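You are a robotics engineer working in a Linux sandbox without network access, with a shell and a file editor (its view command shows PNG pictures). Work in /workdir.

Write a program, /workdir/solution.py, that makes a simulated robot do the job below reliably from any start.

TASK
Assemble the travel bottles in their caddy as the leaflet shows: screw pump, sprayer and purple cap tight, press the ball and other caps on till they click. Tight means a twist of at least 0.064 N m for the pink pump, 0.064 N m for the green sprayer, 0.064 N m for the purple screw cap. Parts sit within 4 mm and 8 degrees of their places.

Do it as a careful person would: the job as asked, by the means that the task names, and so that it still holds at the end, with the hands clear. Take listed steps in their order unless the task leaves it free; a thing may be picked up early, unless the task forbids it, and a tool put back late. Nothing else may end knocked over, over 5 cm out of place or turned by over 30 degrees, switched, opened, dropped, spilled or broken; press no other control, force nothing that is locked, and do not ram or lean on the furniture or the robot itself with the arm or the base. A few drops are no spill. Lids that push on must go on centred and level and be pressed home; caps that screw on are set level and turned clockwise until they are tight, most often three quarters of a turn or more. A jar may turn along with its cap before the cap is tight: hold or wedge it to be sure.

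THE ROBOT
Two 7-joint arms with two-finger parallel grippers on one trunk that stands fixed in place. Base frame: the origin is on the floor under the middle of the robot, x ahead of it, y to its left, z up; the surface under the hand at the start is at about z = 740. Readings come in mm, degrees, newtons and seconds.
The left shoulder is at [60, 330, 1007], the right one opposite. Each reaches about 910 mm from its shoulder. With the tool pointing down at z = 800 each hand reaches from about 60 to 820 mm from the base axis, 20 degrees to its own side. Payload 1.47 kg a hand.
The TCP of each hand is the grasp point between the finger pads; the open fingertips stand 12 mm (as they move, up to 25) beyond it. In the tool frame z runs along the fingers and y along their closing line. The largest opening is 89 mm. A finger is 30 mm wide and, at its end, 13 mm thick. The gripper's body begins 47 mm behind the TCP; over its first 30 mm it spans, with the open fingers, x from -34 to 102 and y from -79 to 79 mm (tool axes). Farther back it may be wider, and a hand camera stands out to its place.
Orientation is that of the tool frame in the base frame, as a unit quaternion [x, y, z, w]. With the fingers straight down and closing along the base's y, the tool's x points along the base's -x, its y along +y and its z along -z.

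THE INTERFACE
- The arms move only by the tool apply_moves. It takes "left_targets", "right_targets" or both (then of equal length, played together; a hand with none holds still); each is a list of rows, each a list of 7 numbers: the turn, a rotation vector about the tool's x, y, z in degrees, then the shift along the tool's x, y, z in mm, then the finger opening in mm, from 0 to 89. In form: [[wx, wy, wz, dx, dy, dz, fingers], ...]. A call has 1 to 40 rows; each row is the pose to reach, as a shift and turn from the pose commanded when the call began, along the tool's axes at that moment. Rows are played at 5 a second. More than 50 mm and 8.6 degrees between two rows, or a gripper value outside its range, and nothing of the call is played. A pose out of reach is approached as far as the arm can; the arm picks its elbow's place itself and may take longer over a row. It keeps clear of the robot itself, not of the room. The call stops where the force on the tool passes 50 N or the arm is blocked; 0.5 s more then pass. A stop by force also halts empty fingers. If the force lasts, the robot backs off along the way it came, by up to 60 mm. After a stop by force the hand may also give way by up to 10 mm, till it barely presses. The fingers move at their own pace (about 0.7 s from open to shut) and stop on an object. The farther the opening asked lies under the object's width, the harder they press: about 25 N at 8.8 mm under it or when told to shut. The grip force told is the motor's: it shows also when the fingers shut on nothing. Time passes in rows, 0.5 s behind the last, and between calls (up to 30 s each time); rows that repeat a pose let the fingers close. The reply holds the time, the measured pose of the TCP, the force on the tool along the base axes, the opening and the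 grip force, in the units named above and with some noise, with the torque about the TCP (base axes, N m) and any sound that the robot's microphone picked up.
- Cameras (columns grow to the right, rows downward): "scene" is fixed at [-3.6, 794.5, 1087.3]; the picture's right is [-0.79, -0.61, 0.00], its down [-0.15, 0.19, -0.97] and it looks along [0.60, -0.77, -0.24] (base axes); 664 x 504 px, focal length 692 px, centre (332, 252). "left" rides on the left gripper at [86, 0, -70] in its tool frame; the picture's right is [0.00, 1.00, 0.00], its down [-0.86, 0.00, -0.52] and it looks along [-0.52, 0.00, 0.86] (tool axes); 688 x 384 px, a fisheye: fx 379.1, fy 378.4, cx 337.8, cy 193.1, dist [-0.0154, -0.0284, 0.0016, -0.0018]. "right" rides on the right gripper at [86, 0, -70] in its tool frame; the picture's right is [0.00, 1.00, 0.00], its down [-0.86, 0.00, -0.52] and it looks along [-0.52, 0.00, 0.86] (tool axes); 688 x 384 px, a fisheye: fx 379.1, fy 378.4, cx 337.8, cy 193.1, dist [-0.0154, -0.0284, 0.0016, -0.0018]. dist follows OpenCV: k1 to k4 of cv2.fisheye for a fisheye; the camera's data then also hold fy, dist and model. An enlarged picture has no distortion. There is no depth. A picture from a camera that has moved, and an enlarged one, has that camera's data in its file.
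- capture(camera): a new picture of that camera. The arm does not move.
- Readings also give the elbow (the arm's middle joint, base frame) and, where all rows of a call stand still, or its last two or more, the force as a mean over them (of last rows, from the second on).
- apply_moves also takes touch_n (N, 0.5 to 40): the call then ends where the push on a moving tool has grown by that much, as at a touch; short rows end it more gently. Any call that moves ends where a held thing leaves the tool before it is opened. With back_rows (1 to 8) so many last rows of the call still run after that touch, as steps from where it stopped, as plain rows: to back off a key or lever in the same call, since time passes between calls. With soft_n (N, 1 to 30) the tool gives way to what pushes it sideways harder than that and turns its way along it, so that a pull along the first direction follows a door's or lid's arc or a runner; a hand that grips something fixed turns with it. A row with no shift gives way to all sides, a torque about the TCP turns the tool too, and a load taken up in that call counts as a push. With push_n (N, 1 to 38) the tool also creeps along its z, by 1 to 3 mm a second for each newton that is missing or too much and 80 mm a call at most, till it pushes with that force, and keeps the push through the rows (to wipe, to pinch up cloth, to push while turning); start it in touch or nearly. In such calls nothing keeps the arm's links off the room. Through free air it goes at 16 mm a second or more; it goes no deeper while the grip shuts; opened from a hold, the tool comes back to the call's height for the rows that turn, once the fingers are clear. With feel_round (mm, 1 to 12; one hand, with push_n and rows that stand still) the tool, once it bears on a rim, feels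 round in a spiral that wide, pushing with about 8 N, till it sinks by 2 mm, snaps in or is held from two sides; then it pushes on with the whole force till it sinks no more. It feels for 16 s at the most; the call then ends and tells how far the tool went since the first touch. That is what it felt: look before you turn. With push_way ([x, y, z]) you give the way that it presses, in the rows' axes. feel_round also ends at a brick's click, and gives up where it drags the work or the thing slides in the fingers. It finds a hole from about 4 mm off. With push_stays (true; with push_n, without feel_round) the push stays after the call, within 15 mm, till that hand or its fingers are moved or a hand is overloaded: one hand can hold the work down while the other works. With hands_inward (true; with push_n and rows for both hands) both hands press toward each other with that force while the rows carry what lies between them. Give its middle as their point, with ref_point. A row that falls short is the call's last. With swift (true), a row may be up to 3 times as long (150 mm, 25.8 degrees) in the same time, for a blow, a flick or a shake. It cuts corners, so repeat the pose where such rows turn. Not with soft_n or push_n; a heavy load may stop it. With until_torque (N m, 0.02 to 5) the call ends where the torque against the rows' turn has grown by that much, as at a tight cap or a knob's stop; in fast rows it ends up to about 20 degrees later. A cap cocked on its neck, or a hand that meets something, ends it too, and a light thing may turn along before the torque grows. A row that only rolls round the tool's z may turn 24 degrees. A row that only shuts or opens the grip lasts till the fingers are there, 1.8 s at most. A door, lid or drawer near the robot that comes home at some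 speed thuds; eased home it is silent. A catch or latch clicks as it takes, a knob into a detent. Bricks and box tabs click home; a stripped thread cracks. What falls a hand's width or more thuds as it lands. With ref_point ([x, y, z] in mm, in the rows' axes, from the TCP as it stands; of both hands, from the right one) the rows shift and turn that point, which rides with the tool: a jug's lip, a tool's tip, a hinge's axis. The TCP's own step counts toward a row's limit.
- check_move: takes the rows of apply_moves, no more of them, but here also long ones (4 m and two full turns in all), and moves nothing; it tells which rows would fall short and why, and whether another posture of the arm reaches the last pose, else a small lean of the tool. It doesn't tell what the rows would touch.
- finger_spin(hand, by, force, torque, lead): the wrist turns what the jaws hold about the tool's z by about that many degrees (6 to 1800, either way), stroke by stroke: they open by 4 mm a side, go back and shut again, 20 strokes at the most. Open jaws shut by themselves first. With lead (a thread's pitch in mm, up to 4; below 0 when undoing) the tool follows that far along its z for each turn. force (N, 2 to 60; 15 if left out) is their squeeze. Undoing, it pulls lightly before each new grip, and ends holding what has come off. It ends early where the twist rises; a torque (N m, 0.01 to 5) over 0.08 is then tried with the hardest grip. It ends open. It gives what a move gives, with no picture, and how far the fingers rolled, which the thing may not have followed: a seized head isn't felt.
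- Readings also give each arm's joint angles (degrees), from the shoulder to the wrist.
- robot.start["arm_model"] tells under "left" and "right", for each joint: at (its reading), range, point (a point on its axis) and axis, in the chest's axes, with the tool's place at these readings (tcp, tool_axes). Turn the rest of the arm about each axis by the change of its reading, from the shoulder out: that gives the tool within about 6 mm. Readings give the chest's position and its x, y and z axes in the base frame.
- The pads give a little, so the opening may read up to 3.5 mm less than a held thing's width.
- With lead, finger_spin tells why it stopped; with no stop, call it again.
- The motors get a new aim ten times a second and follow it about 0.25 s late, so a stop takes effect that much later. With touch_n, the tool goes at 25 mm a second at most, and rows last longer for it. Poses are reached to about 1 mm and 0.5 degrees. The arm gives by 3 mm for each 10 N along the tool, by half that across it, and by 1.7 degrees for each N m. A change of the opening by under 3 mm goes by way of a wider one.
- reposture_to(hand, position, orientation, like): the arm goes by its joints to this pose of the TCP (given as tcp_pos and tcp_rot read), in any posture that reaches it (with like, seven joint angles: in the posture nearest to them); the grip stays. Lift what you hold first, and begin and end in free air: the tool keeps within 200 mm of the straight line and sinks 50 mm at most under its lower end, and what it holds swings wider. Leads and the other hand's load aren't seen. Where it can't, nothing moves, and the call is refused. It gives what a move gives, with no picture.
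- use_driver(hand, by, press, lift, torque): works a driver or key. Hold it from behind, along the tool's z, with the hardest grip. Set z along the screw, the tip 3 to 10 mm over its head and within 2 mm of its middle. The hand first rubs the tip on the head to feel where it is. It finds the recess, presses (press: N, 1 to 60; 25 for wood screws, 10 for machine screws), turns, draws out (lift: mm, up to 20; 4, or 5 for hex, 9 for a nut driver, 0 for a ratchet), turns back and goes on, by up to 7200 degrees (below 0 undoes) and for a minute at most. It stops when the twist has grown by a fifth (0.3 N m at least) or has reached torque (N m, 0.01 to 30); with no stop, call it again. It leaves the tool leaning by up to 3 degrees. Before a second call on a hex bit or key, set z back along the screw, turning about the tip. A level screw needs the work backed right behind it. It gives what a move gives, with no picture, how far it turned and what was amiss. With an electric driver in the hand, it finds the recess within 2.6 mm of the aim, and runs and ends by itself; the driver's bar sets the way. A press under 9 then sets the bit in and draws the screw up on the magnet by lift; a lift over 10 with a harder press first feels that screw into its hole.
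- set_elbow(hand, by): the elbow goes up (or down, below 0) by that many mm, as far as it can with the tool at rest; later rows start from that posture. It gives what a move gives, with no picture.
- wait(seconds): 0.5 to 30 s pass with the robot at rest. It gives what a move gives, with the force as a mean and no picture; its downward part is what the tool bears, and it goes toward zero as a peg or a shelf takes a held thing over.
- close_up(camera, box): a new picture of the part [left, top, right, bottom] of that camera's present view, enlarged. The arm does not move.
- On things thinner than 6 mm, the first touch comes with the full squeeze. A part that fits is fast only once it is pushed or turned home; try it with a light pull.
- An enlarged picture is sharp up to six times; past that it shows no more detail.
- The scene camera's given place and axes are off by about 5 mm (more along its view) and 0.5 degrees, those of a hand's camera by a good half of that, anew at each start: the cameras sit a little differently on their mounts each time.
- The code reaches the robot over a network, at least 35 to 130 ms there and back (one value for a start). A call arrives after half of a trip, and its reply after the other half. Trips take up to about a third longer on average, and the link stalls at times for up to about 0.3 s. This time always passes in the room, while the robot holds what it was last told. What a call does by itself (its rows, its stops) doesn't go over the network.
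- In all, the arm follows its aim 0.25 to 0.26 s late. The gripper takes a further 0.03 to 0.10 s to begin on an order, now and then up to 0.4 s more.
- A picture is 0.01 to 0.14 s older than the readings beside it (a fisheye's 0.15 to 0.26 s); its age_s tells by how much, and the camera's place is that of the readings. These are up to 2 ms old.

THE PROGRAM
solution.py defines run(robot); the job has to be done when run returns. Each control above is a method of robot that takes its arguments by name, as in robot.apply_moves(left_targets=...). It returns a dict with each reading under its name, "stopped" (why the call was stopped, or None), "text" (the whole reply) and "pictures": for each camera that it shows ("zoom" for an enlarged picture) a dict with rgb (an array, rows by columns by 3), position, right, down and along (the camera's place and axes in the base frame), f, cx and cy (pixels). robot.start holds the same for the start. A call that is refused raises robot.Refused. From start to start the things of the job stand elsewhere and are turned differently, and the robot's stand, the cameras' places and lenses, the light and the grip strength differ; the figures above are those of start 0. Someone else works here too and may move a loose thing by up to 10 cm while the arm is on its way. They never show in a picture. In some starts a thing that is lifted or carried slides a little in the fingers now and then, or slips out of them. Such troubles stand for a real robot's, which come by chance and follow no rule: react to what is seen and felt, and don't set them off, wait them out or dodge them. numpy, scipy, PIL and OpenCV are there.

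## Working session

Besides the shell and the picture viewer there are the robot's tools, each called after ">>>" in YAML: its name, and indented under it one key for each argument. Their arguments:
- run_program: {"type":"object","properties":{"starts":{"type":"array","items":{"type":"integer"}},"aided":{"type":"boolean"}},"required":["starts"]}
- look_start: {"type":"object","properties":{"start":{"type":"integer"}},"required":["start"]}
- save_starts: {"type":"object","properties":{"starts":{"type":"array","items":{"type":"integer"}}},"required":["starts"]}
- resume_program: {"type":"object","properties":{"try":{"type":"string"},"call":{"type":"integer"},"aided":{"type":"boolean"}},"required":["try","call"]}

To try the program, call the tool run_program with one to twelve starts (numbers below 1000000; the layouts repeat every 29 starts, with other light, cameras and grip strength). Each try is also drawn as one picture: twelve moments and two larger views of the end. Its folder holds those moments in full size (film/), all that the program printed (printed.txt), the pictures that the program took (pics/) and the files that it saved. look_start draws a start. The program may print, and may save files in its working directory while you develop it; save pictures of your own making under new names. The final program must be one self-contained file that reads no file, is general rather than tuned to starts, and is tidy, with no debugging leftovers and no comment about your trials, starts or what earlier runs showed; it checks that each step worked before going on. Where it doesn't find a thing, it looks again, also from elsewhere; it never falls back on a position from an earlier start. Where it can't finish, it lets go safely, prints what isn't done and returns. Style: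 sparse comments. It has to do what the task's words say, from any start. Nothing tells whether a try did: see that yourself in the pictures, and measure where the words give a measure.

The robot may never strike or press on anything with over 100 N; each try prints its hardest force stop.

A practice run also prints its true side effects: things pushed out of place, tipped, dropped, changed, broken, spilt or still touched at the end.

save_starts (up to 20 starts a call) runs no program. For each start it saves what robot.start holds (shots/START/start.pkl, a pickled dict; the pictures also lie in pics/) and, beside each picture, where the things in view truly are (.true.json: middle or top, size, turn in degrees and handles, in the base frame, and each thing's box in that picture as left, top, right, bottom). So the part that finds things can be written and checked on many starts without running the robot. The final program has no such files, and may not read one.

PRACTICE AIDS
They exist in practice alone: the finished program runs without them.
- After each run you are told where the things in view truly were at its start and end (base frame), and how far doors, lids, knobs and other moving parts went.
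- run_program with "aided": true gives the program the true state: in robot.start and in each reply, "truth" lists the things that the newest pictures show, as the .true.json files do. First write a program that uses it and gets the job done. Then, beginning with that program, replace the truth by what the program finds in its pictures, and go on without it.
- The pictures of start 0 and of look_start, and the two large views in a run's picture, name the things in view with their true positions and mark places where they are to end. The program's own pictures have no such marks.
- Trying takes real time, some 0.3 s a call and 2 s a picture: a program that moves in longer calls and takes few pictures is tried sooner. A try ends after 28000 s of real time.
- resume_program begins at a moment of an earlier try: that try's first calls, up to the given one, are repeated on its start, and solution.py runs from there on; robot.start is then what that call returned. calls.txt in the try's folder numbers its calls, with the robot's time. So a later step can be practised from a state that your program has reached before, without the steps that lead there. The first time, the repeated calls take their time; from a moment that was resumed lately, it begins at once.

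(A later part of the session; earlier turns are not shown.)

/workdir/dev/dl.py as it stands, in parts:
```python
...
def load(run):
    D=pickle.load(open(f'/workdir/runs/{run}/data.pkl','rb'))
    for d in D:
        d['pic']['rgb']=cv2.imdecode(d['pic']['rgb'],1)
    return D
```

```bash
cd /workdir/dev; cat p4_things.py; cat devwrap.py lg.sh ed.py
```

```text
class Part(Thing):
    """A round part. Its origin is the middle of its lower end (for a pump, of its collar).

    grip: the stretch of its axis that the fingers may hold; spread: their opening as they come and leave.
    entry, rest, home: its heights over the cup's floor where it begins to fit, sits loosely, and is fast."""

    def __init__(self, name, kind, colour, solids, radius, grip, heights, cup=None, screws=False):
        super().__init__(name, solids)
        self.kind, self.colour, self.cup, self.screws = kind, colour, cup or colour, screws
        self.radius, self.grip, self.spread = radius, grip, round(2 * radius + 10)
        self.entry, self.rest, self.home = heights
        self.tried, self.handles = [], []
        self.middle = np.mean(grip) * UP
        self.size = np.linalg.norm(self.corners - self.middle, axis=1).max()

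    def variants(self):
        """The part as it is held to be put on, then as it may be held in tight places, only to be moved."""
        twins = [self]
        for margin in (10, 5):
            for radius, grip in [(self.radius, self.grip)] * (margin < 10) + self.handles:
                twins.append(self.at(self.p, self.R))
                twins[-1].radius, twins[-1].grip, twins[-1].spread = radius, grip, round(2 * radius + margin)
        return twins


def make_bottle(colour):
    solids = [round_solid(colour, (0, 16.5), (0.5, 17), (59, 17), (62, 14)), round_solid(colour, (62, 8.5), (76, 8.5)),
              disc('dark', 76, 6)]
    return Part(f'{colour} bottle', 'bottle', colour, solids, 17.0, (2.0, 59.0), (24.0, 0.0, 0.0))


def make_pump(name, colour, head):
    solids = [round_solid(colour, (0, 12.5), (17.5, 12.5)), round_solid('white', (-50.5, 1.6), (-8, 1.6)),
              round_solid('white', (-9, 1.6), (-5.5, 3.4), (0, 3.4)), round_solid('white', (17.5, 9.6), (24.5, 9.6)),
              round_solid('white', (head[0], 6.2), (head[1], 6.2))]
    pump = Part(name, 'pump', colour, solids, 12.5, (0.0, 17.5), (76.0, 69.5, 64.3), screws=True)
    pump.handles = [(6.2, head), (1.6, (-50.0, -10.0))]
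    return pump


def make_cap(name, colour, height, screws=False):
    solids = [round_solid(colour, (0, 12.5), (height - 1.5, 12.5), (height, 11.0)), disc('dark', 0, 10.0)]
    heights = (76.0, 70.0, 64.3) if screws else (88.8, 82.5, 81.8)
    return Part(name, 'cap', colour, solids, 12.5, (0.0, height - 1.5), heights, screws=screws)


def make_ball():
    solids = [round_solid('white', (7, 7.5), (15, 7.5), (18, 5.5)), round_solid('white', (0, 5.8), (7, 5.8))]
    return Part('roller ball', 'ball', 'white', solids, 7.5, (10.5, 17.0), (76.0, 69.0, 69.0), cup='purple')


def make_steps():
    """The parts, in the steps of the leaflet."""
    return [[make_bottle(colour) for colour in CUPS],
            [make_pump('pink pump', 'pink', (29.5, 39.5)), make_pump('green sprayer', 'green', (24.5, 37.5))],
            [make_ball()], [make_cap('purple screw cap', 'purple', 31.0, screws=True)],
            [make_cap('green cap', 'green', 26.0), make_cap('pink cap', 'pink', 28.0)]]


def make_caddy():
    solids = [box('white', (-92, 92), (-28, 28), (0, 4))]
    for colour, x in CUPS.items():
        solids += [round_solid('white', (4, 21), (28, 21), at=(x, 0)), box(colour, (x - 14, x + 14), (-26, -23), (4, 15)),
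                   disc('light', 28, 21, at=(x, 0)), disc('dark', 28, 18, at=(x, 0))]
    caddy = Thing('caddy', solids, 3.5)
    caddy.radius, caddy.spread = 21.0, 52
    return caddy


def make_board():
    return Thing('board', [box('felt', (-277.0, 277.0), (-137.0, 137.0), (-0.2, 0.0))], 12.0)


def make_rack():
    return Thing('rack', [box('white', (-95.5, 95.5), (-28, 28), (0, 4)), box('wood', (-30, 88), (-20, 20), (60, 64)),
                          box('wood', (-30, -25), (-20, 20), (4, 60)), box('wood', (83, 88), (-20, 20), (4, 60)),
                          round_solid('wood', (4, 10), (18, 10), at=HOLDER[:2])], 4.0)


def make_leaflet():
    return Thing('leaflet', [Solid('white', [(x, y, z) for y in (-210, 210) for x, z in ((0, 0), (96, 265), (192, 0))])], 12.0)


def make_basket():
    return Thing('basket', [Solid('white', np.concatenate([rounded_rectangle(150, 120, 25, 0),
                                                           rounded_rectangle(155, 125, 30, 90)])),
                            round_solid(None, (80, 95), (120, 80), (148, 40), at=(22, 8))], 12.0)


def make_shirt():
    return Thing('shirt', [box('lilac', (-172, 172), (-138, 138), (0, 39))], 12.0)


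def upright(axis):
    """Axes of a round part whose own axis points the given way."""
    return turn(swing(UP, unit(axis) + [1e-6, 0, 0]))


def joined(things):
    """Several things as one, in the frame of the first."""
    first = things[0]
    solids = [Solid(s.colour, first.local(t.point(s.corners))) for t in things for s in t.solids]
    return Thing(first.name, solids, first.spacing).at(first.p, first.R)


# ======== development only ========
import pickle as _pk, time as _t, traceback as _tb, json as _js
np.set_printoptions(precision=1, suppress=True, linewidth=200)
_L = open('log.txt', 'w', buffering=1); _S = dict(depth=0, n=0, truth={}, views=[], quiet=0)
_TN = {'pink bottle': 'pink travel bottle', 'green bottle': 'green travel bottle', 'purple bottle': 'purple travel bottle', 'roller ball': 'white roller ball', 'green cap': 'green bottle cap', 'pink cap': 'pink bottle cap', 'caddy': 'white bottle caddy', 'rack': 'wooden pump rack', 'board': 'blue felt board'}
def LOG(*a): print(' ' * _S['depth'] + ' '.join(str(x) for x in a), file=_L)
def _short(x):
    if isinstance(x, Thing): return x.name
    if isinstance(x, Arm): return x.side
    if isinstance(x, (float, np.floating)): return '%.2f' % x
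    if isinstance(x, np.ndarray): return str(x) if x.shape == (3,) else ('yaw%.0f/lean%.0f' % (yaw_and_lean(x)[0], angle(x[:, 2], -UP)) if x.shape == (3, 3) else '')
    if isinstance(x, (list, tuple)): return '(' + ','.join(_short(v) for v in x[:4]) + ')'
    if isinstance(x, Stances): return x.arm.side
    if isinstance(x, View): return 'v%d' % x.n
    return str(x)[:60] if isinstance(x, (int, str, bool, np.integer, np.bool_)) or x is None else ''
def _trace(cls, names):
    for name in names:
        if not hasattr(cls, name): continue
        def wrap_(f, name=name):
            def g(self, *a, **k):
                LOG('>', name, *[_short(x) for x in a]); _S['depth'] += 1; t = _t.process_time()
                if name in ('find_parts', 'find_furniture', 'find_board'): _S['quiet'] += 1
                try:
                    r = f(self, *a, **k)
                    if r is not None or _t.process_time() - t > 1: LOG('=', name, _short(r), 'cpu %.1f' % (_t.process_time() - t))
                    return r
                except Trouble as e:
                    if not getattr(e, 'told', 0): e.told = 1; LOG('!! TROUBLE', e); print('TROUBLE', _S['n'], e)
                    raise
                finally:
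                    _S['depth'] -= 1
                    if name in ('find_parts', 'find_furniture', 'find_board'): _S['quiet'] -= 1
                    if name == 'find_parts':
                        for q in self.things(): LOG('   found', q.name, _where(q))
            return g
        setattr(cls, name, wrap_(getattr(cls, name)))
_trace(Job, [n for n in vars(Job) if not n.startswith('_') and n not in 'call together parking park travel make_room taking seating shortfall handiest top_grip surroundings balance work advance'.split()])
_trace(Scene, 'find_parts find_furniture find_board find_caddy check_caddy check_mounted check_loose'.split())
def _where(q):
    s = 'p%s tilt %.1f az %.0f' % (q.p, angle(q.axis, UP), bearing(q.axis) if angle(q.axis, UP) > 3 else bearing(q.R[:, 0]))
    t = _S['truth'].get(_TN.get(q.name, q.name))
    if t and (isinstance(q, Part) or q.name in ('caddy', 'rack') or 'bottle' in q.name):
        z = {'caddy': 14, 'rack': 32, 'roller ball': 10.5}.get(q.name, 38 if 'bottle' in q.name else (q.corners[:, 2].min() + q.corners[:, 2].max()) / 2)
        s += ' ERR%s truetilt %s' % (q.point([0, 0, z]) - t['centre'], t['tilt'])
    return s
_fit = fit
def fit(thing, views, *a, **k):
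    c = thing.centre; r = _fit(thing, views, *a, **k)
    if not _S['quiet']:
        LOG('fit', thing.name, [v.n for v in views], 'like %.2f' % r, 'moved', thing.centre - c, _where(thing))
        others = k.get('others', a[3] if len(a) > 3 else ())
        for v in views:
            if v.dist is None: v.marks.append(v.project(thing.outline(v, others)[0]).astype(np.float16))
    return r
_vi = View.__init__
def _view(self, arm, picture):
    _vi(self, arm, picture); self.n = _S['n']; self.marks = []
    _S['views'].append(dict(n=self.n, side=arm.side, pose=arm.pose(), width=arm.reading('width'), marks=self.marks, truth=dict(_S['truth']),
                            pic={k: v for k, v in picture.items() if k != 'rgb'}))
View.__init__ = _view
class _Robot:
    def __init__(s, robot):
        s.robot, s.start, s.Refused = robot, robot.start, robot.Refused
    def __getattr__(s, name):
        def f(**k):
            _S['n'] += 1
            try: r = getattr(s.robot, name)(**k)
            except s.Refused as e: LOG('#%d' % _S['n'], name, 'REFUSED', e); raise
            for t in r.get('truth') or []: _S['truth'][t['name']] = t
            extra = [l[:260] for l in r['text'].split('\n') if l and not l.startswith(('left_', 'right_', 'chest', 'time', 'left joints', 'right joints'))]
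            sides = [h for h in ('left', 'right') if h + '_targets' in k]
            opts = {a: v for a, v in k.items() if 'targets' not in a and a != 'push_way'}
            if name == 'check_move':
                if 'fall short' in r['text']: LOG('#%d' % _S['n'], 'check', extra)
            elif sides:
                h = sides[0]
                LOG('#%d' % _S['n'], h[0], len(k[h + '_targets']), opts or '', 't%.0f' % r['time'], np.array(r[h + '_tcp_pos']), 'F', np.array(r[h + '_contact_force']), 'Tz', r[h + '_ft_torque'][2],
                    'w', r[h + '_width'], 'g', r[h + '_gripper_force'], 'j', np.array(r[h + '_joint angles']).round().astype(int), extra or '')
            elif name not in ('wait', 'capture', 'close_up') or 'heard' in r['text']: LOG('#%d' % _S['n'], name, opts, extra)
            return r
        return f
_run = run
_ji = Job.__init__
def _job(self, robot): _ji(self, robot); _S['job'] = self
Job.__init__ = _job
def run(robot):
    t = _t.time()
    try: _run(_Robot(robot))
    except Exception: LOG(_tb.format_exc()); print(_tb.format_exc()[-600:])
    j = _S['job']
    _pk.dump(dict(views=_S['views'], mounts={a.side: (a.mount, a.cast) for a in j.arms}, things={t.name: (t.p, t.R) for t in [j.scene.board, *j.scene.things()]}), open('meta.pkl', 'wb'))
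    print('finished', len(j.finished), 'calls', _S['n'], 'sim', j.reply.get('time'), 'cpu %.0f' % _t.process_time())
# lg.sh RUN FROM TO [width]: log between calls
awk -v a=$2 -v b=$3 '{ if (match($0,/#[0-9]+ /)) n=substr($0,RSTART+1,RLENGTH-2)+0; if (n>=a && n<=b) print }' $(ls -d /workdir/runs/*_start$1 | tail -1)/log.txt | sed -e 's/^ *//' -e 's/  */ /g' -e 's/the force on the tool changed by as much as was asked; the commanded pose is now the pose measured/touch/' | cut -c1-${4:-200}
def sub(f,a,b,n=1):
    s=open(f).read(); assert s.count(a)>=1,(f,a); open(f,'w').write(s.replace(a,b) if n==0 else s.replace(a,b,n))
def block(f,a,b,new):
    s=open(f).read(); i=s.index(a); j=s.index(b,i+1) if b else len(s); open(f,'w').write(s[:i]+new+s[j:])
P1,P2,P3,P4,P5,P6,P7='p1_arm.py p2_shapes.py p3_view.py p4_things.py p5_scene.py p6_plan.py p7_job.py'.split()
```

```bash
cd /workdir/runs; for d in 020_*; do echo "== $d"; grep TROUBLE $d/printed.txt | cut -c1-90 | head -12; done; grep -h "check \[" 020_*/log.txt | sed -e 's/^ *//' | cut -c1-420 | awk 'NR%9==0' | head -12
```

```text
== 020_start116
TROUBLE 183 the right arm finds no clear way
TROUBLE 214 the right arm finds no clear way
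TROUBLE 236 the right arm finds no clear way
TROUBLE 241 the right arm finds no clear way
TROUBLE 246 the right arm finds no clear way
TROUBLE 251 the right arm finds no clear way
TROUBLE 256 the right arm finds no clear way
TROUBLE 261 the right arm finds no clear way
TROUBLE 261 no good view of the pink pump
TROUBLE 269 the right arm finds no clear way
TROUBLE 276 the right arm finds no clear way
TROUBLE 283 the right arm finds no clear way
== 020_start117
TROUBLE 169 the left arm finds no clear way
TROUBLE 219 the left arm finds no clear way
TROUBLE 227 the left arm finds no clear way
TROUBLE 234 the left arm finds no clear way
TROUBLE 241 the left arm finds no clear way
TROUBLE 248 the left arm finds no clear way
TROUBLE 255 the left arm finds no clear way
TROUBLE 264 the left arm finds no clear way
== 020_start120
TROUBLE 275 the left arm finds no clear way
TROUBLE 294 the green sprayer did not go in
TROUBLE 296 no place to put the green sprayer down
TROUBLE 313 the green sprayer did not go in
TROUBLE 315 no place to put the green sprayer down
TROUBLE 332 the green sprayer did not go in
TROUBLE 334 no place to put the green sprayer down
TROUBLE 337 no place to put the green sprayer down
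== 020_start123
TROUBLE 208 the pink pump did not go in
TROUBLE 221 the right arm finds no clear way
TROUBLE 223 no place to put the pink pump down
TROUBLE 239 the right arm finds no clear way
TROUBLE 241 no place to put the pink pump down
TROUBLE 269 the left arm finds no clear way
TROUBLE 504 the fingers missed the roller ball
== 020_start126
TROUBLE 316 something is in the way of the green sprayer
TROUBLE 318 the green sprayer cannot be put on as it is held
TROUBLE 325 something is in the way of the green sprayer
TROUBLE 327 the green sprayer cannot be put on as it is held
TROUBLE 334 something is in the way of the green sprayer
TROUBLE 336 the green sprayer cannot be put on as it is held
TROUBLE 343 something is in the way of the green sprayer
TROUBLE 352 something is in the way of the green sprayer
== 020_start129
TROUBLE 156 something is in the way to the pink pump
TROUBLE 203 something is in the way to the pink pump
TROUBLE 312 the left arm finds no clear way
== 020_start138
TROUBLE 243 the left arm finds no clear way
TROUBLE 287 the left arm finds no clear way
TROUBLE 522 the roller ball did not go in
TROUBLE 599 the left arm finds no clear way
== 020_start142
TROUBLE 331 the left arm finds no clear way
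TROUBLE 508 the left arm finds no clear way
TROUBLE 552 the left arm finds no clear way
TROUBLE 596 the left arm finds no clear way
#210 check ['right hand would fall short: row 9, 10, 11, 12, 13, 14, 15, 16, 17, 18, 19, 20 (row 9: joint 7 at its end (1 is at the shoulder); short by 1.0 mm and 70.0 degrees; another posture of the arm reaches the last pose)']
#234 check ['right hand would fall short: row 23, 24 (row 23: joint 2, 7 at its end (1 is at the shoulder); short by 2.0 mm and 144.0 degrees; another posture of the arm reaches the last pose)']
#243 check ['right hand would fall short: row 25, 26 (row 25: joint 2, 7 at its end (1 is at the shoulder); short by 2.0 mm and 142.0 degrees; another posture of the arm reaches the last pose)']
#252 check ['right hand would fall short: row 24, 25 (row 24: joint 2, 7 at its end (1 is at the shoulder); short by 1.0 mm and 142.0 degrees; another posture of the arm reaches the last pose)']
#261 check ['right hand would fall short: row 20, 21, 27, 28, 29 (row 20: joint 1, 7 at its end (1 is at the shoulder); short by 2.0 mm and 23.0 degrees; another posture of the arm reaches the last pose)']
#275 check ["right hand would fall short: row 20, 21, 22, 23, 24, 25, 26, 27 (row 20: the arm would meet the robot's body; short by 6.0 mm and 47.0 degrees; another posture of the arm reaches the last pose)"]
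#288 check ['right hand would fall short: row 23, 24 (row 23: joint 2, 7 at its end (1 is at the shoulder); short by 2.0 mm and 144.0 degrees; another posture of the arm reaches the last pose)']
#303 check ['right hand would fall short: row 23, 24 (row 23: joint 2, 7 at its end (1 is at the shoulder); short by 2.0 mm and 143.0 degrees; another posture of the arm reaches the last pose)']
#169 check ["left hand would fall short: row 26, 27, 28 (row 26: the arm would meet the robot's body; short by 40.0 mm and 0.0 degrees; another posture of the arm reaches the last pose)"]
#218 check ["left hand would fall short: row 24 (row 24: the arm would meet the robot's body; short by 0.0 mm and 82.0 degrees; another posture of the arm reaches the last pose)"]
#232 check ["left hand would fall short: row 22 (row 22: the arm would meet the robot's body; short by 0.0 mm and 82.0 degrees; another posture of the arm reaches the last pose)"]
#245 check ["left hand would fall short: row 23 (row 23: the arm would meet the robot's body; short by 0.0 mm and 83.0 degrees; another posture of the arm reaches the last pose)"]
```

```bash
cd /workdir/dev; cat fk.py; python3 - <<'E'
import pickle,glob,numpy as np
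np.set_printoptions(precision=2,suppress=True,linewidth=200)
f=sorted(glob.glob('/workdir/shots/*/start.pkl'))[0]
s=pickle.load(open(f,'rb'))
for side in ('left','right'):
    m=s['arm_model'][side]
    for k,v in m.items(): print(side,k,np.array(v).tolist())
for f in sorted(glob.glob('/workdir/shots/*/start.pkl'))[:8]:
    s=pickle.load(open(f,'rb')); print(s['left_joint angles'],s['right_joint angles'], s['left_tcp_pos'], s['right_tcp_pos'])
E
```

```text
import pickle,numpy as np
from scipy.spatial.transform import Rotation as Ro
def fk(model,q):
    P=np.array(model['point']+[model['tcp']],float); A=np.array(model['axis'],float); T=np.array(model['tool_axes'])
    for i in range(7):
        R=Ro.from_rotvec(A[i]*(q[i]-model['at'][i]),degrees=True); P[i+1:]=P[i]+R.apply(P[i+1:]-P[i]); A[i+1:]=R.apply(A[i+1:]) if i<6 else A[i+1:]
    return P+[0,0,1007],A
if __name__=='__main__':
    np.set_printoptions(precision=1,suppress=True)
    m=pickle.load(open('/workdir/shots/1/start.pkl','rb'))['arm_model']['left']
    P,A=fk(m,[1,58,46,111,-40,-17,-21]); print(P); print(A*100)
    for b in ([454,-1,828],[456,60,828],[458,120,828]):
        d=np.array(b)-P[5]; print(np.linalg.norm(d),'along forearm',d@A[4],'along j6',d@A[5],'along j7',(np.array(b)-P[6])@A[6],np.linalg.norm(np.cross(np.array(b)-P[6],A[6])))
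    P,A=fk(m,[1,58,46,111,-40,-17,-21]); 
left at [82.39, -44.17, -45.63, 122.6, -29.98, 91.33, -134.61]
left range [[-175.0, 175.0], [-116.0, 118.0], [-175.0, 175.0], [-3.0, 181.0], [-175.0, 175.0], [-95.0, 178.0], [-175.0, 175.0]]
left point [[60.0, 330.0, 0.0], [60.0, 330.0, 0.0], [33.0, 532.4, 210.1], [73.6, 511.2, 235.7], [340.6, 295.9, 311.2], [340.6, 295.9, 311.2], [394.2, 241.9, 214.2]]
left axis [[0.0, 0.0, -1.0], [0.9912, 0.1325, 0.0], [0.0923, -0.6907, -0.7172], [0.6253, 0.6008, -0.4981], [-0.7026, 0.7112, -0.0241], [0.7114, 0.7028, 0.0016], [-0.0018, -0.0005, 1.0]]
left slides [False, False, False, False, False, False, False]
left tcp [394.5, 242.0, 64.4]
left tool_axes [[-1.0, -0.0007, -0.0018], [-0.0007, 1.0, 0.0005], [0.0018, 0.0005, -1.0]]
right at [34.56, -6.55, -4.97, 109.74, -0.58, 76.78, -150.24]
right range [[-175.0, 175.0], [-116.0, 118.0], [-175.0, 175.0], [-3.0, 181.0], [-175.0, 175.0], [-95.0, 178.0], [-175.0, 175.0]]
right point [[60.0, -330.0, 0.0], [60.0, -330.0, 0.0], [32.5, -349.0, 291.1], [77.8, -323.2, 297.1], [383.1, -149.6, 294.2], [383.1, -149.6, 294.2], [449.1, -111.9, 197.2]]
right axis [[0.0, 0.0, 1.0], [-0.5673, 0.8235, 0.0], [-0.094, -0.0648, 0.9935], [-0.4943, 0.8693, 0.0099], [0.8452, 0.4832, -0.2286], [-0.4963, 0.8682, 0.0], [0.0001, 0.0001, -1.0]]
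right slides [False, False, False, False, False, False, False]
right tcp [449.1, -111.9, 47.4]
right tool_axes [[-1.0, 0.0, -0.0001], [0.0, 1.0, 0.0001], [0.0001, 0.0001, -1.0]]
[82.4, -44.2, -45.6, 122.6, -30.0, 91.3, -134.6] [34.6, -6.6, -5.0, 109.7, -0.6, 76.8, -150.2] [394.4, 242.0, 1071.6] [448.9, -111.9, 1054.5]
[36.7, -23.0, -15.2, 119.2, -5.9, 83.1, -156.6] [22.3, -3.9, 3.1, 107.3, 0.2, 76.6, -154.7] [407.0, 219.9, 1085.2] [475.0, -132.4, 1052.1]
[62.2, -37.9, -44.9, 120.3, -25.7, 88.8, -155.4] [30.9, 2.6, 4.5, 105.9, -0.2, 71.5, -144.5] [418.2, 336.3, 1076.6] [460.5, -46.1, 1015.5]
[57.9, -27.5, -38.1, 129.3, -17.2, 73.7, -151.9] [36.8, -12.4, 1.5, 114.0, 0.3, 78.4, -141.8] [421.3, 250.6, 1014.2] [385.3, -71.4, 1065.0]
[64.5, -40.3, -37.2, 127.5, -23.0, 86.9, -144.1] [26.5, -3.4, 4.2, 115.7, 0.3, 67.7, -149.4] [380.3, 263.9, 1063.1] [452.9, -95.5, 997.5]
[64.8, -26.2, -40.9, 117.0, -16.9, 83.7, -151.2] [60.9, -22.7, -22.1, 118.8, -8.4, 82.5, -138.6] [433.8, 245.0, 1076.5] [370.5, -126.3, 1080.5]
[-54.9, -32.0, 46.4, 127.2, 23.2, 77.2, 161.3] [28.7, 5.0, 8.9, 96.6, -0.8, 78.5, -142.2] [432.6, 313.0, 1021.5] [462.1, -25.2, 1055.0]
[50.4, -16.5, -12.0, 112.5, -3.4, 83.7, -140.8] [79.9, -35.0, -44.1, 115.8, -23.5, 90.8, -138.9] [379.0, 98.6, 1095.2] [407.0, -220.5, 1097.7]
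```

```bash
cd /workdir/dev; sh lg.sh 116 170 240 230 | grep -v "^fit\|^= \|^> check_" | head -90
```

```text
#172 r 1 t221 [461.3 211.5 850.4] F [-0.3 0.3 -0.2] Tz -0.03 w 33.2 g 20.6 j [ 176 -61 -126 107 -61 -4 -5] 
#173 r 1 {'touch_n': 3.0} t222 [461.2 211.6 841.4] F [-0.8 0.6 0.4] Tz -0.02 w 33.2 g 20.8 j [ 176 -63 -126 106 -68 -3 1] 
#174 r 36 {'push_n': 4.0} t230 [461.2 211.8 810.8] F [-0.9 -0.4 3.2] Tz -0.02 w 33.2 g 20.5 j [ 176 -68 -127 101 -83 -3 12] 
> release right green bottle
#175 r 1 t232 [461.2 211.8 810.9] F [0.1 0.1 0. ] Tz -0.01 w 43.6 g 0.1 j [ 176 -68 -127 101 -82 -2 11] 
#176 r 3 t233 [462.2 211.4 857.5] F [0.5 0. 0.3] Tz -0.02 w 43.6 g 0.1 j [ 171 -66 -119 105 -77 4 5] 
> fetch (pink pump,green sprayer)
> plan pink pump
> study pink pump right
> examine right pink pump 
> route right [407.1 136.6 890.6] yaw53/lean0
#179 check ['right hand would fall short: row 12, 13, 14 (row 12: joint 1 at its end (1 is at the shoulder); short by 10.0 mm and 7.0 degrees; another posture of the arm reaches the last pose)']
#180 check ['right hand would fall short: row 13, 14, 15, 16 (row 13: joint 1 at its end (1 is at the shoulder); short by 12.0 mm and 8.0 degrees; another posture of the arm reaches the last pose)']
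#181 check ['right hand would fall short: row 17 (row 17: joint 1 at its end (1 is at the shoulder); short by 23.0 mm and 0.0 degrees; another posture of the arm reaches the last pose)']
#182 check ['right hand would fall short: row 18, 19 (row 18: joint 1 at its end (1 is at the shoulder); short by 26.0 mm and 0.0 degrees; another posture of the arm reaches the last pose)']
#183 check ['right hand would fall short: row 23 (row 23: joint 1 at its end (1 is at the shoulder); short by 29.0 mm and 0.0 degrees; another posture of the arm reaches the last pose)']
!! TROUBLE the right arm finds no clear way
> route right [387.1 109.6 886.2] yaw98/lean15
#185 r 12 t239 [385.4 109.3 886. ] F [ 0.1 0.4 -0.2] Tz -0.03 w 43.6 g 0.0 j [ 163 -42 -100 118 -58 51 -7] 
> route right [407.1 136.6 890.6] yaw8/lean0
#188 check ['right hand would fall short: row 7 (row 7: joint 1 at its end (1 is at the shoulder); short by 7.0 mm and 3.0 degrees; another posture of the arm reaches the last pose)']
#189 check ['right hand would fall short: row 9, 10, 11 (row 9: joint 1 at its end (1 is at the shoulder); short by 7.0 mm and 4.0 degrees; another posture of the arm reaches the last pose)']
#191 r 13 t245 [406.1 137.6 890.7] F [0. 0. 0.1] Tz 0.01 w 43.6 g 0.0 j [ 94 36 -52 94 31 65 26] 
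> plan pink pump
> take pink pump (4.96,240,(right,right))
> route right [409.4 118.5 833.6] yaw95/lean59
#197 r 13 t252 [409.6 118.4 834.3] F [ 0.1 -0.7 2. ] Tz 0.02 w 34.5 g 0.0 j [ 57 24 -19 125 104 52 -140] 
#200 r 1 t254 [409.3 118. 806.2] F [-0.2 -0.4 0.6] Tz -0.02 w 34.7 g 0.1 j [ 56 28 -18 124 107 54 -144] 
> close_on right pink pump [409.7 117.8 778.6] yaw95/lean59
#201 r 1 {'touch_n': 4.0} t256 [409.7 117.5 778.5] F [ 0.2 -0.4 -0.5] Tz -0.02 w 34.8 g 0.1 j [ 55 32 -18 122 108 55 -146] 
#202 r 1 t256 [409.7 117.4 778.4] F [-0.8 -1.1 -0.7] Tz 0.0 w 24.8 g 20.6 j [ 55 32 -18 122 108 55 -146] 
> way_out right [ 0. 0. 55.]
#203 r 3 t258 [409.3 118.1 834. ] F [-0.1 0.2 0.8] Tz -0.01 w 24.8 g 21.1 j [ 56 24 -18 124 103 52 -140] 
> put_on right
> hover right
> route right [388.4 223.7 916.1] yaw-167/lean35
#207 r 19 t263 [388.5 223.5 916.6] F [-0.3 -0.4 -1.4] Tz 0.0 w 24.8 g 20.3 j [ 102 30 -43 105 -16 31 -113] 
> route right [416. 215.4 916.1] yaw-47/lean35
#210 check ['right hand would fall short: row 9, 10, 11, 12, 13, 14, 15, 16, 17, 18, 19, 20 (row 9: joint 7 at its end (1 is at the shoulder); short by 1.0 mm and 70.0 degrees; another posture of the arm reaches the last pose)']
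#211 check ['right hand would fall short: row 11, 12, 13, 14, 15, 16, 17, 18, 19, 20, 21, 22, 23, 24 (row 11: joint 7 at its end (1 is at the shoulder); short by 0.0 mm and 74.0 degrees; another posture of the arm reaches the last
#212 check ['right hand would fall short: row 12, 13, 14, 15, 16, 17, 18, 19, 20, 21, 22, 23, 24, 25, 26 (row 12: joint 7 at its end (1 is at the shoulder); short by 0.0 mm and 67.0 degrees; another posture of the arm reaches the 
#213 check ['right hand would fall short: row 13, 14, 15, 16, 17, 18, 19, 20, 21, 22, 23, 24, 25, 26, 27, 28 (row 13: joint 7 at its end (1 is at the shoulder); short by 2.0 mm and 75.0 degrees; another posture of the arm reaches 
#214 check ['right hand would fall short: row 15, 16, 17, 18, 19, 20, 21, 22, 23, 24, 25, 26, 27, 28, 29, 30, 31, 32 (row 15: joint 1, 7 at its end (1 is at the shoulder); short by 1.0 mm and 72.0 degrees; another posture of the a
!! TROUBLE the right arm finds no clear way
> withdraw
#215 l 1 t266 [ 262. 518.9 1059.4] F [ 0.2 -0.3 -0.4] Tz 0.01 w 54.6 g 0.0 j [ 12 -53 -34 134 -26 93 32] 
#216 r 3 t267 [388.7 223.6 987.1] F [-0.1 0.4 -0.5] Tz -0.01 w 24.8 g 21.4 j [ 103 24 -42 100 -18 40 -116] 
> put_on right
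> hover right
#217 check ['right hand would fall short: row 9, 10, 11, 12, 13, 14, 15, 16, 17, 18, 19, 20, 21, 22, 23, 24 (row 9: joint 7 at its end (1 is at the shoulder); short by 1.0 mm and 77.0 degrees; another posture of the arm reaches th
#219 check ['right hand would fall short: row 16, 17, 18, 19, 20, 21, 22, 23, 24 (row 16: joint 7 at its end (1 is at the shoulder); short by 0.0 mm and 77.0 degrees; another posture of the arm reaches the last pose)']
> route right [388.6 232.3 916.1] yaw163/lean35
#221 r 7 t269 [389. 232.3 915.6] F [-0.2 0.2 -0.1] Tz -0.02 w 24.8 g 20.9 j [100 45 -43 81 -8 60 -92] 
> insert right
#224 r 1 t272 [388.7 232.4 915.6] F [-0.4 -0.8 -0.1] Tz 0.01 w 24.8 g 21.4 j [100 44 -43 81 -7 59 -92] 
#225 r 2 {'touch_n': 3.0} t275 [389. 234.2 851.5] F [-0.2 0.2 -0.2] Tz 0.01 w 24.8 g 20.2 j [ 99 49 -42 84 -5 53 -90] 
#226 r 2 t276 [389. 234.4 852.6] F [-0.2 -0.1 -0.7] Tz 0.03 w 24.8 g 21.4 j [ 99 49 -42 84 -5 53 -90] 
#227 r 2 t277 [388.4 233.4 852.6] F [-0.2 0.1 0. ] Tz 0.01 w 24.8 g 21.0 j [100 49 -42 84 -5 53 -90] 
#228 r 18 {'push_n': 4.0} t281 [389. 233.8 849.8] F [-1.3 -0.7 4.7] Tz -0.01 w 24.8 g 20.3 j [ 99 49 -42 84 -6 52 -90] 
#229 r 5 {'push_n': 5.0, 'feel_round': 3.0} t289 [384.6 235.8 844.3] F [ 0.3 -0.3 1.2] Tz 0.03 w 24.4 g 21.1 j [100 50 -41 84 -7 52 -88] ['the right tool went since the first touch: [-4.3, 2.1, -5.8]', 'stopped in row 5 (right han
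> release right pink pump
#230 r 1 t290 [384.6 235.7 844.1] F [-0.9 0.5 0.8] Tz 0.02 w 34.8 g 0.0 j [100 50 -41 84 -7 52 -88] 
#231 r 3 t291 [384.2 234.7 894.6] F [ 0.3 0. -0.3] Tz 0.01 w 34.8 g 0.2 j [100 45 -42 83 -9 57 -90] 
> fasten pink pump
> examine left pink pump 
> route right [ 260. -520. 1060.] yaw-44/lean0
#232 check ['right hand would fall short: row 24, 25 (row 24: joint 2, 7 at its end (1 is at the shoulder); short by 1.0 mm and 142.0 degrees; another posture of the arm reaches the last pose)']
#233 check ['right hand would fall short: row 25, 26 (row 25: joint 2, 7 at its end (1 is at the shoulder); short by 2.0 mm and 142.0 degrees; another posture of the arm reaches the last pose)']
#234 check ['right hand would fall short: row 23, 24 (row 23: joint 2, 7 at its end (1 is at the shoulder); short by 2.0 mm and 144.0 degrees; another posture of the arm reaches the last pose)']
#235 check ['right hand would fall short: row 25, 26 (row 25: joint 2, 7 at its end (1 is at the shoulder); short by 2.0 mm and 142.0 degrees; another posture of the arm reaches the last pose)']
#236 check ['right hand would fall short: row 20, 21, 27, 28, 29 (row 20: joint 1, 7 at its end (1 is at the shoulder); short by 2.0 mm and 23.0 degrees; another posture of the arm reaches the last pose)']
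!! TROUBLE the right arm finds no clear way
> route right [ 260. -520. 1060.] yaw-44/lean0
#237 check ['right hand would fall short: row 24, 25 (row 24: joint 2, 7 at its end (1 is at the shoulder); short by 1.0 mm and 142.0 degrees; another posture of the arm reaches the last pose)']
#238 check ['right hand would fall short: row 25, 26 (row 25: joint 2, 7 at its end (1 is at the shoulder); short by 2.0 mm and 142.0 degrees; another posture of the arm reaches the last pose)']
#239 check ['right hand would fall short: row 23, 24 (row 23: joint 2, 7 at its end (1 is at the shoulder); short by 2.0 mm and 144.0 degrees; another posture of the arm reaches the last pose)']
#240 check ['right hand would fall short: row 25, 26 (row 25: joint 2, 7 at its end (1 is at the shoulder); short by 2.0 mm and 142.0 degrees; another posture of the arm reaches the last pose)']
```

```bash
cd /workdir/dev; sh lg.sh 117 150 222 230 | grep -v "^fit\|^= \|^> check_" | head -70
```

```text
#150 l 36 {'push_n': 4.0} t182 [454.2 0.9 812.6] F [-0.2 1. 5. ] Tz 0.02 w 33.0 g 27.8 j [ 64 22 -26 118 14 42 -10] 
> release left purple bottle
#151 l 1 t183 [454. 1. 812.6] F [ 0.9 -0.9 -0.2] Tz 0.01 w 43.3 g 0.0 j [ 64 22 -26 118 14 42 -10] 
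#152 l 3 t184 [453. 1.4 860.4] F [ 0. -0.7 0.1] Tz 0.04 w 43.3 g 0.1 j [ 65 17 -27 117 10 48 -7] 
> fetch (pink pump,green sprayer)
> plan pink pump
> study pink pump left
> examine left pink pump 
> route left [ 464. -182. 885.2] yaw-29/lean15
#156 l 8 t189 [ 464.3 -181.2 884.5] F [ 0.1 0.4 -0.8] Tz 0.01 w 43.3 g 0.1 j [ 70 31 -22 95 17 42 12] 
> route left [ 464. -182. 885.2] yaw-142/lean15
#160 l 6 t192 [ 464.7 -181.8 884.3] F [0.9 0.2 0.4] Tz 0.01 w 43.3 g 0.1 j [ 52 30 0 95 0 40 -90] 
> plan pink pump
#164 check ['left hand would fall short: row 16, 17, 18, 19 (row 16: joint 2, 7 at its end (1 is at the shoulder); short by 2.0 mm and 83.0 degrees; another posture of the arm reaches the last pose)']
> route left [ 260. 520. 1060.] yaw44/lean0
#165 check ["left hand would fall short: row 23 (row 23: the arm would meet the robot's body; short by 0.0 mm and 82.0 degrees; another posture of the arm reaches the last pose)"]
#166 check ["left hand would fall short: row 24 (row 24: the arm would meet the robot's body; short by 0.0 mm and 82.0 degrees; another posture of the arm reaches the last pose)"]
#167 check ["left hand would fall short: row 23 (row 23: the arm would meet the robot's body; short by 0.0 mm and 82.0 degrees; another posture of the arm reaches the last pose)"]
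#168 check ["left hand would fall short: row 24 (row 24: the arm would meet the robot's body; short by 0.0 mm and 82.0 degrees; another posture of the arm reaches the last pose)"]
#169 check ["left hand would fall short: row 26, 27, 28 (row 26: the arm would meet the robot's body; short by 40.0 mm and 0.0 degrees; another posture of the arm reaches the last pose)"]
!! TROUBLE the left arm finds no clear way
> withdraw
#170 l 1 t196 [ 464.7 -181.7 883.9] F [0.3 0.5 0.4] Tz -0.01 w 53.0 g 0.0 j [ 52 30 0 95 0 40 -90] 
#171 l 3 t198 [ 463. -180.9 954.9] F [ 0.6 -0.7 0.6] Tz -0.03 w 53.0 g 0.0 j [ 51 25 0 90 0 50 -90] 
#172 r 1 t198 [ 260.5 -522.7 1056.3] F [-0.3 1. 0. ] Tz -0.03 w 53.9 g 0.1 j [ 34 -68 -41 132 -39 105 47] 
> survey -50.00
> route left [ 260. 520. 1060.] yaw44/lean0
#173 check ["left hand would fall short: row 21 (row 21: the arm would meet the robot's body; short by 0.0 mm and 83.0 degrees; another posture of the arm reaches the last pose)"]
#174 check ["left hand would fall short: row 23 (row 23: the arm would meet the robot's body; short by 0.0 mm and 83.0 degrees; another posture of the arm reaches the last pose)"]
#175 check ["left hand would fall short: row 22 (row 22: the arm would meet the robot's body; short by 0.0 mm and 82.0 degrees; another posture of the arm reaches the last pose)"]
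#176 check ["left hand would fall short: row 24 (row 24: the arm would meet the robot's body; short by 10.0 mm and 79.0 degrees; another posture of the arm reaches the last pose)"]
#178 l 29 t205 [ 259.7 519.2 1058.9] F [ 0.2 -0.6 0.2] Tz 0.0 w 53.4 g 0.0 j [ 29 -63 -40 133 -35 102 44] 
> survey_views -50.00
#179 l 14 t209 [ 476. 278.5 1027.9] F [ 0.1 0.3 -1.4] Tz 0.01 w 53.2 g 0.0 j [111 -70 -60 113 -58 107 -80] 
#184 l 11 t215 [ 555.7 211.4 1068.4] F [-0.1 -0.8 0.1] Tz -0.01 w 53.2 g 0.0 j [108 -58 -61 121 -74 80 61] 
#189 l 6 t219 [ 312.7 361.9 1028.5] F [-0.1 0. -1.1] Tz 0.0 w 53.2 g 0.1 j [ 65 -103 -28 160 -56 100 46] 
#194 l 5 t223 [ 315.9 281.1 1069.7] F [-0.5 1.2 -0.4] Tz -0.01 w 53.2 g 0.0 j [ 66 -68 -25 144 -35 91 95] 
#199 l 4 t227 [ 474.7 279.5 1069.5] F [-0.2 -0.3 0.1] Tz 0.01 w 53.2 g 0.2 j [ 89 -35 -62 111 -30 88 78] 
> find_all (v181,v183,v186,v188)
#204 l 9 t233 [ 259.8 520.2 1060.2] F [-0.5 0.5 -0.2] Tz 0.01 w 53.2 g 0.1 j [ 47 -77 -40 130 -44 116 58] 
> find_caddy (v181,v183,v186,v188)
> find_parts (v181,v183,v186,v188) (pink pump,green sprayer,roller ball,purple screw cap)
found leaflet p[720. 21. 739.8] tilt 0.0 az 4
found basket p[573.8 540.2 739.8] tilt 0.0 az 0
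found shirt p[ 515. -429.5 739.8] tilt 0.0 az -1
found rack p[570.7 -99.2 747.8] tilt 0.0 az -90 ERR[ 0.7 0.8 -0.2] truetilt 0
found caddy p[455.3 60.5 747.8] tilt 0.0 az -90 ERR[ 0.3 0.5 -0.2] truetilt 0
found pink bottle p[455.1 120. 751.8] tilt 0.0 az 0 ERR[-0.9 1. -0.2] truetilt 0
found green bottle p[455.3 60.5 751.8] tilt 0.0 az 0 ERR[-0.7 1.5 -0.2] truetilt 0
found purple bottle p[455.5 1. 751.8] tilt 0.0 az 0 ERR[ 0.5 1. -0.2] truetilt 0
found pink pump p[ 488.6 -211.8 760.5] tilt 92.2 az 100 ERR[ 0.6 0.8 -1.3] truetilt 94
found green sprayer p[560.8 107.8 763.9] tilt 105.6 az -92 ERR[ 0.1 1. -0.4] truetilt 106
found roller ball p[570.5 -23.7 758.8] tilt 0.0 az 0 ERR[0.5 1.3 0.3] truetilt 0
found purple screw cap p[617.8 27.1 747.8] tilt 0.0 az 1 ERR[-0.2 1.1 0.3] truetilt 0
found green cap p[580.9 173. 748. ] tilt 0.0 az 1 ERR[-0.1 1. 0. ] truetilt 0
found pink cap p[359. 130.1 747.8] tilt 0.0 az 0 ERR[ 0. 0.1 -0.2] truetilt 0
> fetch (pink pump,green sprayer)
> plan green sprayer
> plan pink pump
> study pink pump left
> examine left pink pump 
> route left [ 466.7 -180.5 885.9] yaw-29/lean15
#206 l 18 t250 [ 464.1 -180.3 883.1] F [-0.3 -0.1 0.4] Tz -0.01 w 53.2 g 0.0 j [60 30 -9 96 7 40 18] 
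> route left [ 466.7 -180.5 885.9] yaw-141/lean15
#210 l 6 t253 [ 466.5 -180.4 886.2] F [-1.8 -0.4 -0.5] Tz 0.04 w 53.2 g 0.0 j [ 42 30 11 95 -8 40 -85] 
> plan pink pump
#214 check ['left hand would fall short: row 16, 17, 18, 19 (row 16: joint 2, 7 at its end (1 is at the shoulder); short by 2.0 mm and 82.0 degrees; another posture of the arm reaches the last pose)']
> route left [ 260. 520. 1060.] yaw44/lean0
#215 check ["left hand would fall short: row 23 (row 23: the arm would meet the robot's body; short by 0.0 mm and 83.0 degrees; another posture of the arm reaches the last pose)"]
#216 check ["left hand would fall short: row 24 (row 24: the arm would meet the robot's body; short by 0.0 mm and 83.0 degrees; another posture of the arm reaches the last pose)"]
```

```bash
cd /workdir/runs; for d in 020_start{120,123,129,138,142}; do echo "== $d"; grep -B8 "finds no clear way" $d/log.txt | grep "check \[\|> route\|TROUBLE" | sed -e 's/^ *//' -e 's/hand would fall short: //' -e 's/(1 is at the shoulder)//' -e 's/another posture of the arm reaches the last pose/AP/' -e 's/\(, [0-9]*\)\{3,\}/../' | cut -c1-150 | awk '/check/{if(c++<1)print; next}{c=0;print}' | grep -v TROUBLE; done
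```

```text
== 020_start120
> route left [509.7  15.  914.5] yaw99/lean55
> route left [502.1 -16.1 914.5] yaw-126/lean55
#271 check ['left row 17.. (row 17: joint 1, 7 at its end ; short by 3.0 mm and 10.0 degrees; AP)']
== 020_start123
> route right [520.4  -6.4 915.2] yaw-83/lean52
> route right [508.4  24.  915.2] yaw127/lean52
#217 check ['right row 15.. (row 15: joint 7 at its end ; short by 0.0 mm and 67.0 degrees; AP)']
#230 check ['right row 9.. (row 9: joint 7 at its end ; short by 0.0 mm and 44.0 degrees; AP)']
> route right [528.5  -3.2 915.2] yaw-53/lean52
#235 check ['right row 22, 23, 24 (row 22: joint 6 at its end ; short by 2.0 mm and 5.0 degrees; AP)']
> route left [517.7  10.7 893.6] yaw78/lean0
#265 check ['left row 11 (row 11: joint 7 at its end ; short by 2.0 mm and 31.0 degrees; AP)']
== 020_start129
> route left [368.4  96.7 893.1] yaw75/lean0
#308 check ['left row 11 (row 11: joint 2, 7 at its end ; short by 2.0 mm and 14.0 degrees; AP)']
== 020_start138
> route left [457.   79.4 894.1] yaw80/lean0
#239 check ['left row 11 (row 11: joint 7 at its end ; short by 1.0 mm and 23.0 degrees; AP)']
> route left [456.9  79.8 893.7] yaw80/lean0
#283 check ['left row 11 (row 11: joint 7 at its end ; short by 1.0 mm and 22.0 degrees; AP)']
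> route left [465.5  16.1 902.7] yaw75/lean0
#595 check ['left row 11 (row 11: joint 7 at its end ; short by 1.0 mm and 27.0 degrees; AP)']
== 020_start142
> route left [517.4 259.  894.3] yaw104/lean0
#327 check ['left row 11 (row 11: joint 7 at its end ; short by 1.0 mm and 22.0 degrees; AP)']
> route left [464.3 252.7 901.9] yaw102/lean0
#504 check ['left row 11 (row 11: joint 2, 7 at its end ; short by 1.0 mm and 16.0 degrees; AP)']
> route left [464.6 252.6 902.6] yaw102/lean0
#548 check ['left row 11 (row 11: joint 7 at its end ; short by 1.0 mm and 16.0 degrees; AP)']
> route left [464.7 252.7 902. ] yaw102/lean0
#592 check ['left row 11 (row 11: joint 2, 7 at its end ; short by 1.0 mm and 16.0 degrees; AP)']
```

```bash
cd /workdir/dev; sh lg.sh 120 228 300 210 | grep -v "^= \|^> check_\|check \[" | head -90
```

```text
#228 l 11 t278 [507.3 60.1 865.7] F [ 0.5 -0.2 0. ] Tz 0.03 w 34.6 g 0.1 j [ 75 24 -48 112 22 53 96] 
fit caddy [227, 230] like 0.56 moved [ 1. -0.3 0. ] p[512.6 -0.2 747. ] tilt 0.0 az -86 ERR[ 0.6 0.8 -1. ] truetilt 0
fit pink bottle [227, 230] like 0.60 moved [ 0.4 0.2 -0. ] p[509.1 60.6 751.1] tilt 0.0 az 0 ERR[ 1.1 1.6 -0.9] truetilt 0
fit pink pump [227, 230] like 0.45 moved [-0.1 -0.2 -1.8] p[509.1 60.7 815.7] tilt 2.7 az -0 ERR[ 1.1 2. -0.8] truetilt 0
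#231 l 1 t281 [507.1 60. 865.3] F [ 0. 0.5 -0.4] Tz 0.0 w 34.6 g 0.1 j [ 75 24 -48 112 22 53 96] 
> close_on left pink pump [509.1 60.6 843.1] yaw81/lean0
#232 l 1 {'touch_n': 4.0} t282 [508.9 61.4 841.5] F [ 0.2 -0.2 1.1] Tz -0.01 w 34.6 g 0.0 j [ 73 27 -46 113 25 50 95] 
#233 l 2 t283 [509.4 60.6 843. ] F [-0.2 -0.4 -1.2] Tz -0.01 w 34.6 g 0.0 j [ 73 27 -46 113 25 50 95] 
#234 l 1 t284 [509.4 60.7 843.1] F [-0.6 -0.1 -0.1] Tz -0.02 w 24.7 g 27.7 j [ 74 27 -46 113 25 51 95] 
> stroke left 225.00 15.00
#235 l 5 {'push_n': 13.0} t286 [509.8 60.3 842.6] F [-3.5 2.3 12.4] Tz -0.01 w 24.7 g 28.1 j [ 73 27 -46 113 25 50 95] 
#236 l 15 {'push_n': 13.0, 'until_torque': 0.1} t287 [510.4 59.4 841.9] F [-0.8 -0.2 0.5] Tz -0.01 w 24.6 g 28.6 j [ 63 23 -35 114 17 48 48] ['stopped in row 5 (left hand): the torque grew by the amount asked; 
> stroke left 30.00 3.00
#237 l 5 {'push_n': 13.0} t289 [511.6 58.9 841.7] F [-3.9 2.3 13.7] Tz -0.03 w 24.6 g 27.9 j [ 63 23 -35 113 18 48 48] 
#238 l 10 {'push_n': 13.0, 'until_torque': 0.1} t290 [512.2 59.6 841.9] F [ 0.1 -0.2 0.8] Tz 0.0 w 25.0 g 27.6 j [ 62 23 -34 113 17 48 44] ['stopped in row 3 (left hand): the torque grew by the amount asked; th
#239 l 1 t291 [512.2 59.6 840.8] F [ 0.5 -0.2 0. ] Tz -0.02 w 34.9 g 0.0 j [ 62 23 -34 114 17 48 44] 
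#240 l 3 t292 [512.6 59.6 871. ] F [-0.2 -0.4 0.6] Tz 0.0 w 34.9 g 0.2 j [ 63 20 -35 112 15 52 46] 
#243 l 4 t294 [512.5 59.3 872.1] F [-0.1 0.2 0. ] Tz 0.01 w 34.9 g 0.1 j [ 54 18 -24 112 10 52 -8] 
fit caddy [242, 245] like 0.57 moved [-0.3 -1.9 0. ] p[512.4 -2.1 747. ] tilt 0.0 az -86 ERR[-0.6 -1.1 -1. ] truetilt 0
fit pink bottle [242, 245] like 0.55 moved [ 0. -0.4 -0. ] p[509.3 58.3 751.1] tilt 0.0 az -0 ERR[ 0.3 -0.7 -0.9] truetilt 0
fit pink pump [242, 245] like 0.51 moved [ 0. 0. -0.] p[509.3 58.4 815.7] tilt 0.3 az -0 ERR[ 0.3 -0.6 0.2] truetilt 0
#246 l 1 t297 [512.1 59.8 893. ] F [ 0. -0.7 -0.7] Tz 0.0 w 34.9 g 0.0 j [ 54 17 -25 110 8 55 -7] 
> fetch (green sprayer)
> plan green sprayer
> study green sprayer left
> examine left green sprayer 
> route left [416.3 44.6 890.2] yaw-84/lean0
#248 l 9 t301 [416.6 43.9 890.3] F [ 1.1 0.4 -0.7] Tz 0.0 w 34.9 g 0.1 j [ 56 3 -18 127 1 50 -46] 
> route left [416.3 44.6 890.2] yaw29/lean0
#252 l 6 t304 [416.8 44. 890.4] F [-0.6 0.2 -0.1] Tz 0.0 w 34.9 g 0.1 j [ 56 3 -18 126 1 50 67] 
fit green sprayer [250, 254] like 0.70 moved [-4.2 -0.9 2.6] p[415.3 41.1 765.1] tilt 105.5 az 142 ERR[ 0.2 -0.8 0.9] truetilt 106
> plan green sprayer
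> take green sprayer (6.61,429,(left,left))
> route left [396.1 56.4 831.9] yaw-38/lean50
#258 l 11 t310 [395.6 56.6 831.7] F [ 1. -0.4 -0.1] Tz 0.01 w 34.9 g 0.0 j [ 14 17 27 166 8 -53 -10] 
fit green sprayer [260] like 0.72 moved [-0.6 0.2 -0. ] p[414.7 41.3 765.1] tilt 105.5 az 141 ERR[-0.4 -0.6 0.9] truetilt 106
#261 l 1 t312 [395.7 55.8 804.6] F [-0.2 0.4 -0.9] Tz 0.0 w 34.9 g 0.1 j [ 16 26 25 164 9 -60 -13] 
> close_on left green sprayer [395.5 56.6 776.9] yaw-39/lean50
#262 l 1 {'touch_n': 4.0} t313 [395.8 57.4 776.3] F [-0.1 0.6 0.2] Tz 0.0 w 34.9 g 0.1 j [ 16 35 24 161 7 -65 -15] 
#263 l 1 t314 [395.8 57.4 776.3] F [ 0. -1.1 1.3] Tz 0.06 w 24.9 g 28.2 j [ 16 35 24 161 7 -65 -15] 
> way_out left [-0. -0. 55.]
#264 l 3 t316 [394.6 57.1 832.7] F [-0.2 -0.5 -0.7] Tz 0.0 w 24.9 g 27.8 j [ 13 17 28 167 7 -53 -10] 
> put_on left
> hover left
> route left [509.7 15. 914.5] yaw99/lean55
#268 l 17 t322 [509.5 16.9 915.3] F [ 0.7 -1. -0.3] Tz 0.0 w 24.9 g 28.1 j [128 -41 -97 133 35 13 84] 
> route left [502.1 -16.1 914.5] yaw-126/lean55
!! TROUBLE the left arm finds no clear way
> withdraw
#276 l 3 t324 [510.7 16.2 986.1] F [-0.3 -0.6 -0.6] Tz 0.02 w 24.9 g 28.0 j [118 -32 -87 130 36 22 91] 
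#277 r 1 t326 [ 259.8 -520.8 1059. ] F [-0.2 -0.2 0.9] Tz -0.01 w 88.9 g 0.1 j [ 6 -50 -31 135 -24 91 28] 
> put_on left
> hover left
> route left [509.7 15. 914.5] yaw99/lean55
#282 l 2 t327 [510.8 15. 914.4] F [-0.8 0.4 -0.3] Tz 0.0 w 24.9 g 27.7 j [129 -40 -98 133 36 13 82] 
> route left [525.9 8.7 914.5] yaw39/lean55
#286 l 11 t331 [526.4 8.5 914.2] F [-0.1 -0.5 -0.6] Tz 0.0 w 24.9 g 28.1 j [ 163 -61 -121 72 2 88 71] 
fit green sprayer [288] like 0.13 moved [ 0.1 -0.1 -0. ] p[512.5 -2.7 893.6] tilt 3.0 az -141 ERR[0.2 0. 0.1] truetilt 0
fit caddy [284, 288] like 0.60 moved [ 0.7 -1.2 0. ] p[513. -3.3 747. ] tilt 0.0 az -86 ERR[ 0. -2.3 -1. ] truetilt 0
fit green bottle [284, 288] like 0.52 moved [-0.3 -0. 0. ] p[512.7 -3.3 751. ] tilt 0.0 az 0 ERR[-0.3 -1.3 -1. ] truetilt 0
> insert left
#289 l 1 t334 [525.8 8.3 914.7] F [ 0.4 -0.2 0.4] Tz 0.01 w 24.9 g 28.3 j [ 163 -61 -121 72 2 88 71] 
#290 l 2 {'touch_n': 3.0} t337 [527. 7.3 851.9] F [-0.1 -0.3 0.5] Tz 0.0 w 24.9 g 27.9 j [ 164 -66 -123 73 -1 84 68] 
#291 l 2 t338 [526.4 6.6 852.2] F [-0.3 0. 0. ] Tz 0.0 w 24.9 g 28.1 j [ 164 -66 -123 74 0 84 68] 
#292 l 2 t339 [526.5 7.8 852.2] F [ 0.3 -0.1 0.1] Tz 0.01 w 24.9 g 27.8 j [ 164 -66 -123 74 -1 84 68] 
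#293 l 18 {'push_n': 4.0} t344 [526.8 7.4 848.3] F [ 0.4 -0.3 3.7] Tz -0.02 w 24.9 g 27.8 j [ 164 -66 -123 73 -1 84 69] 
#294 l 5 {'push_n': 5.0, 'feel_round': 3.0} t360 [527.2 9.4 848.3] F [-1. -1.2 6. ] Tz 0.07 w 24.9 g 27.9 j [ 164 -68 -122 72 -3 85 69] ['the left tool went since the first touch: [0.5, 2.2, 0.0]']
!! TROUBLE the green sprayer did not go in
> withdraw
#295 l 3 t361 [527.5 10.9 916. ] F [ 0.7 -0.2 0.3] Tz -0.06 w 24.9 g 27.9 j [ 162 -63 -118 72 -1 89 73] 
#296 r 1 t362 [ 259.9 -520.8 1059. ] F [ 0.1 0.5 -0.2] Tz 0.02 w 88.9 g 0.1 j [ 6 -50 -31 135 -24 91 28] 
> shelve left
> best_shelf green sprayer green sprayer True
> best_shelf green sprayer green sprayer False
!! TROUBLE no place to put the green sprayer down
> withdraw
#297 l 3 t368 [527.1 10.9 986.5] F [-0.4 -0.7 -0.4] Tz 0.0 w 24.9 g 28.0 j [ 162 -60 -114 66 1 95 78] 
#298 r 1 t369 [ 259.9 -520.8 1059. ] F [ 0.6 -1.1 0. ] Tz 0.02 w 88.9 g 0.0 j [ 6 -50 -31 135 -24 91 28] 
> put_on left
> hover left
> route left [510.1 13.8 914.5] yaw99/lean55
```

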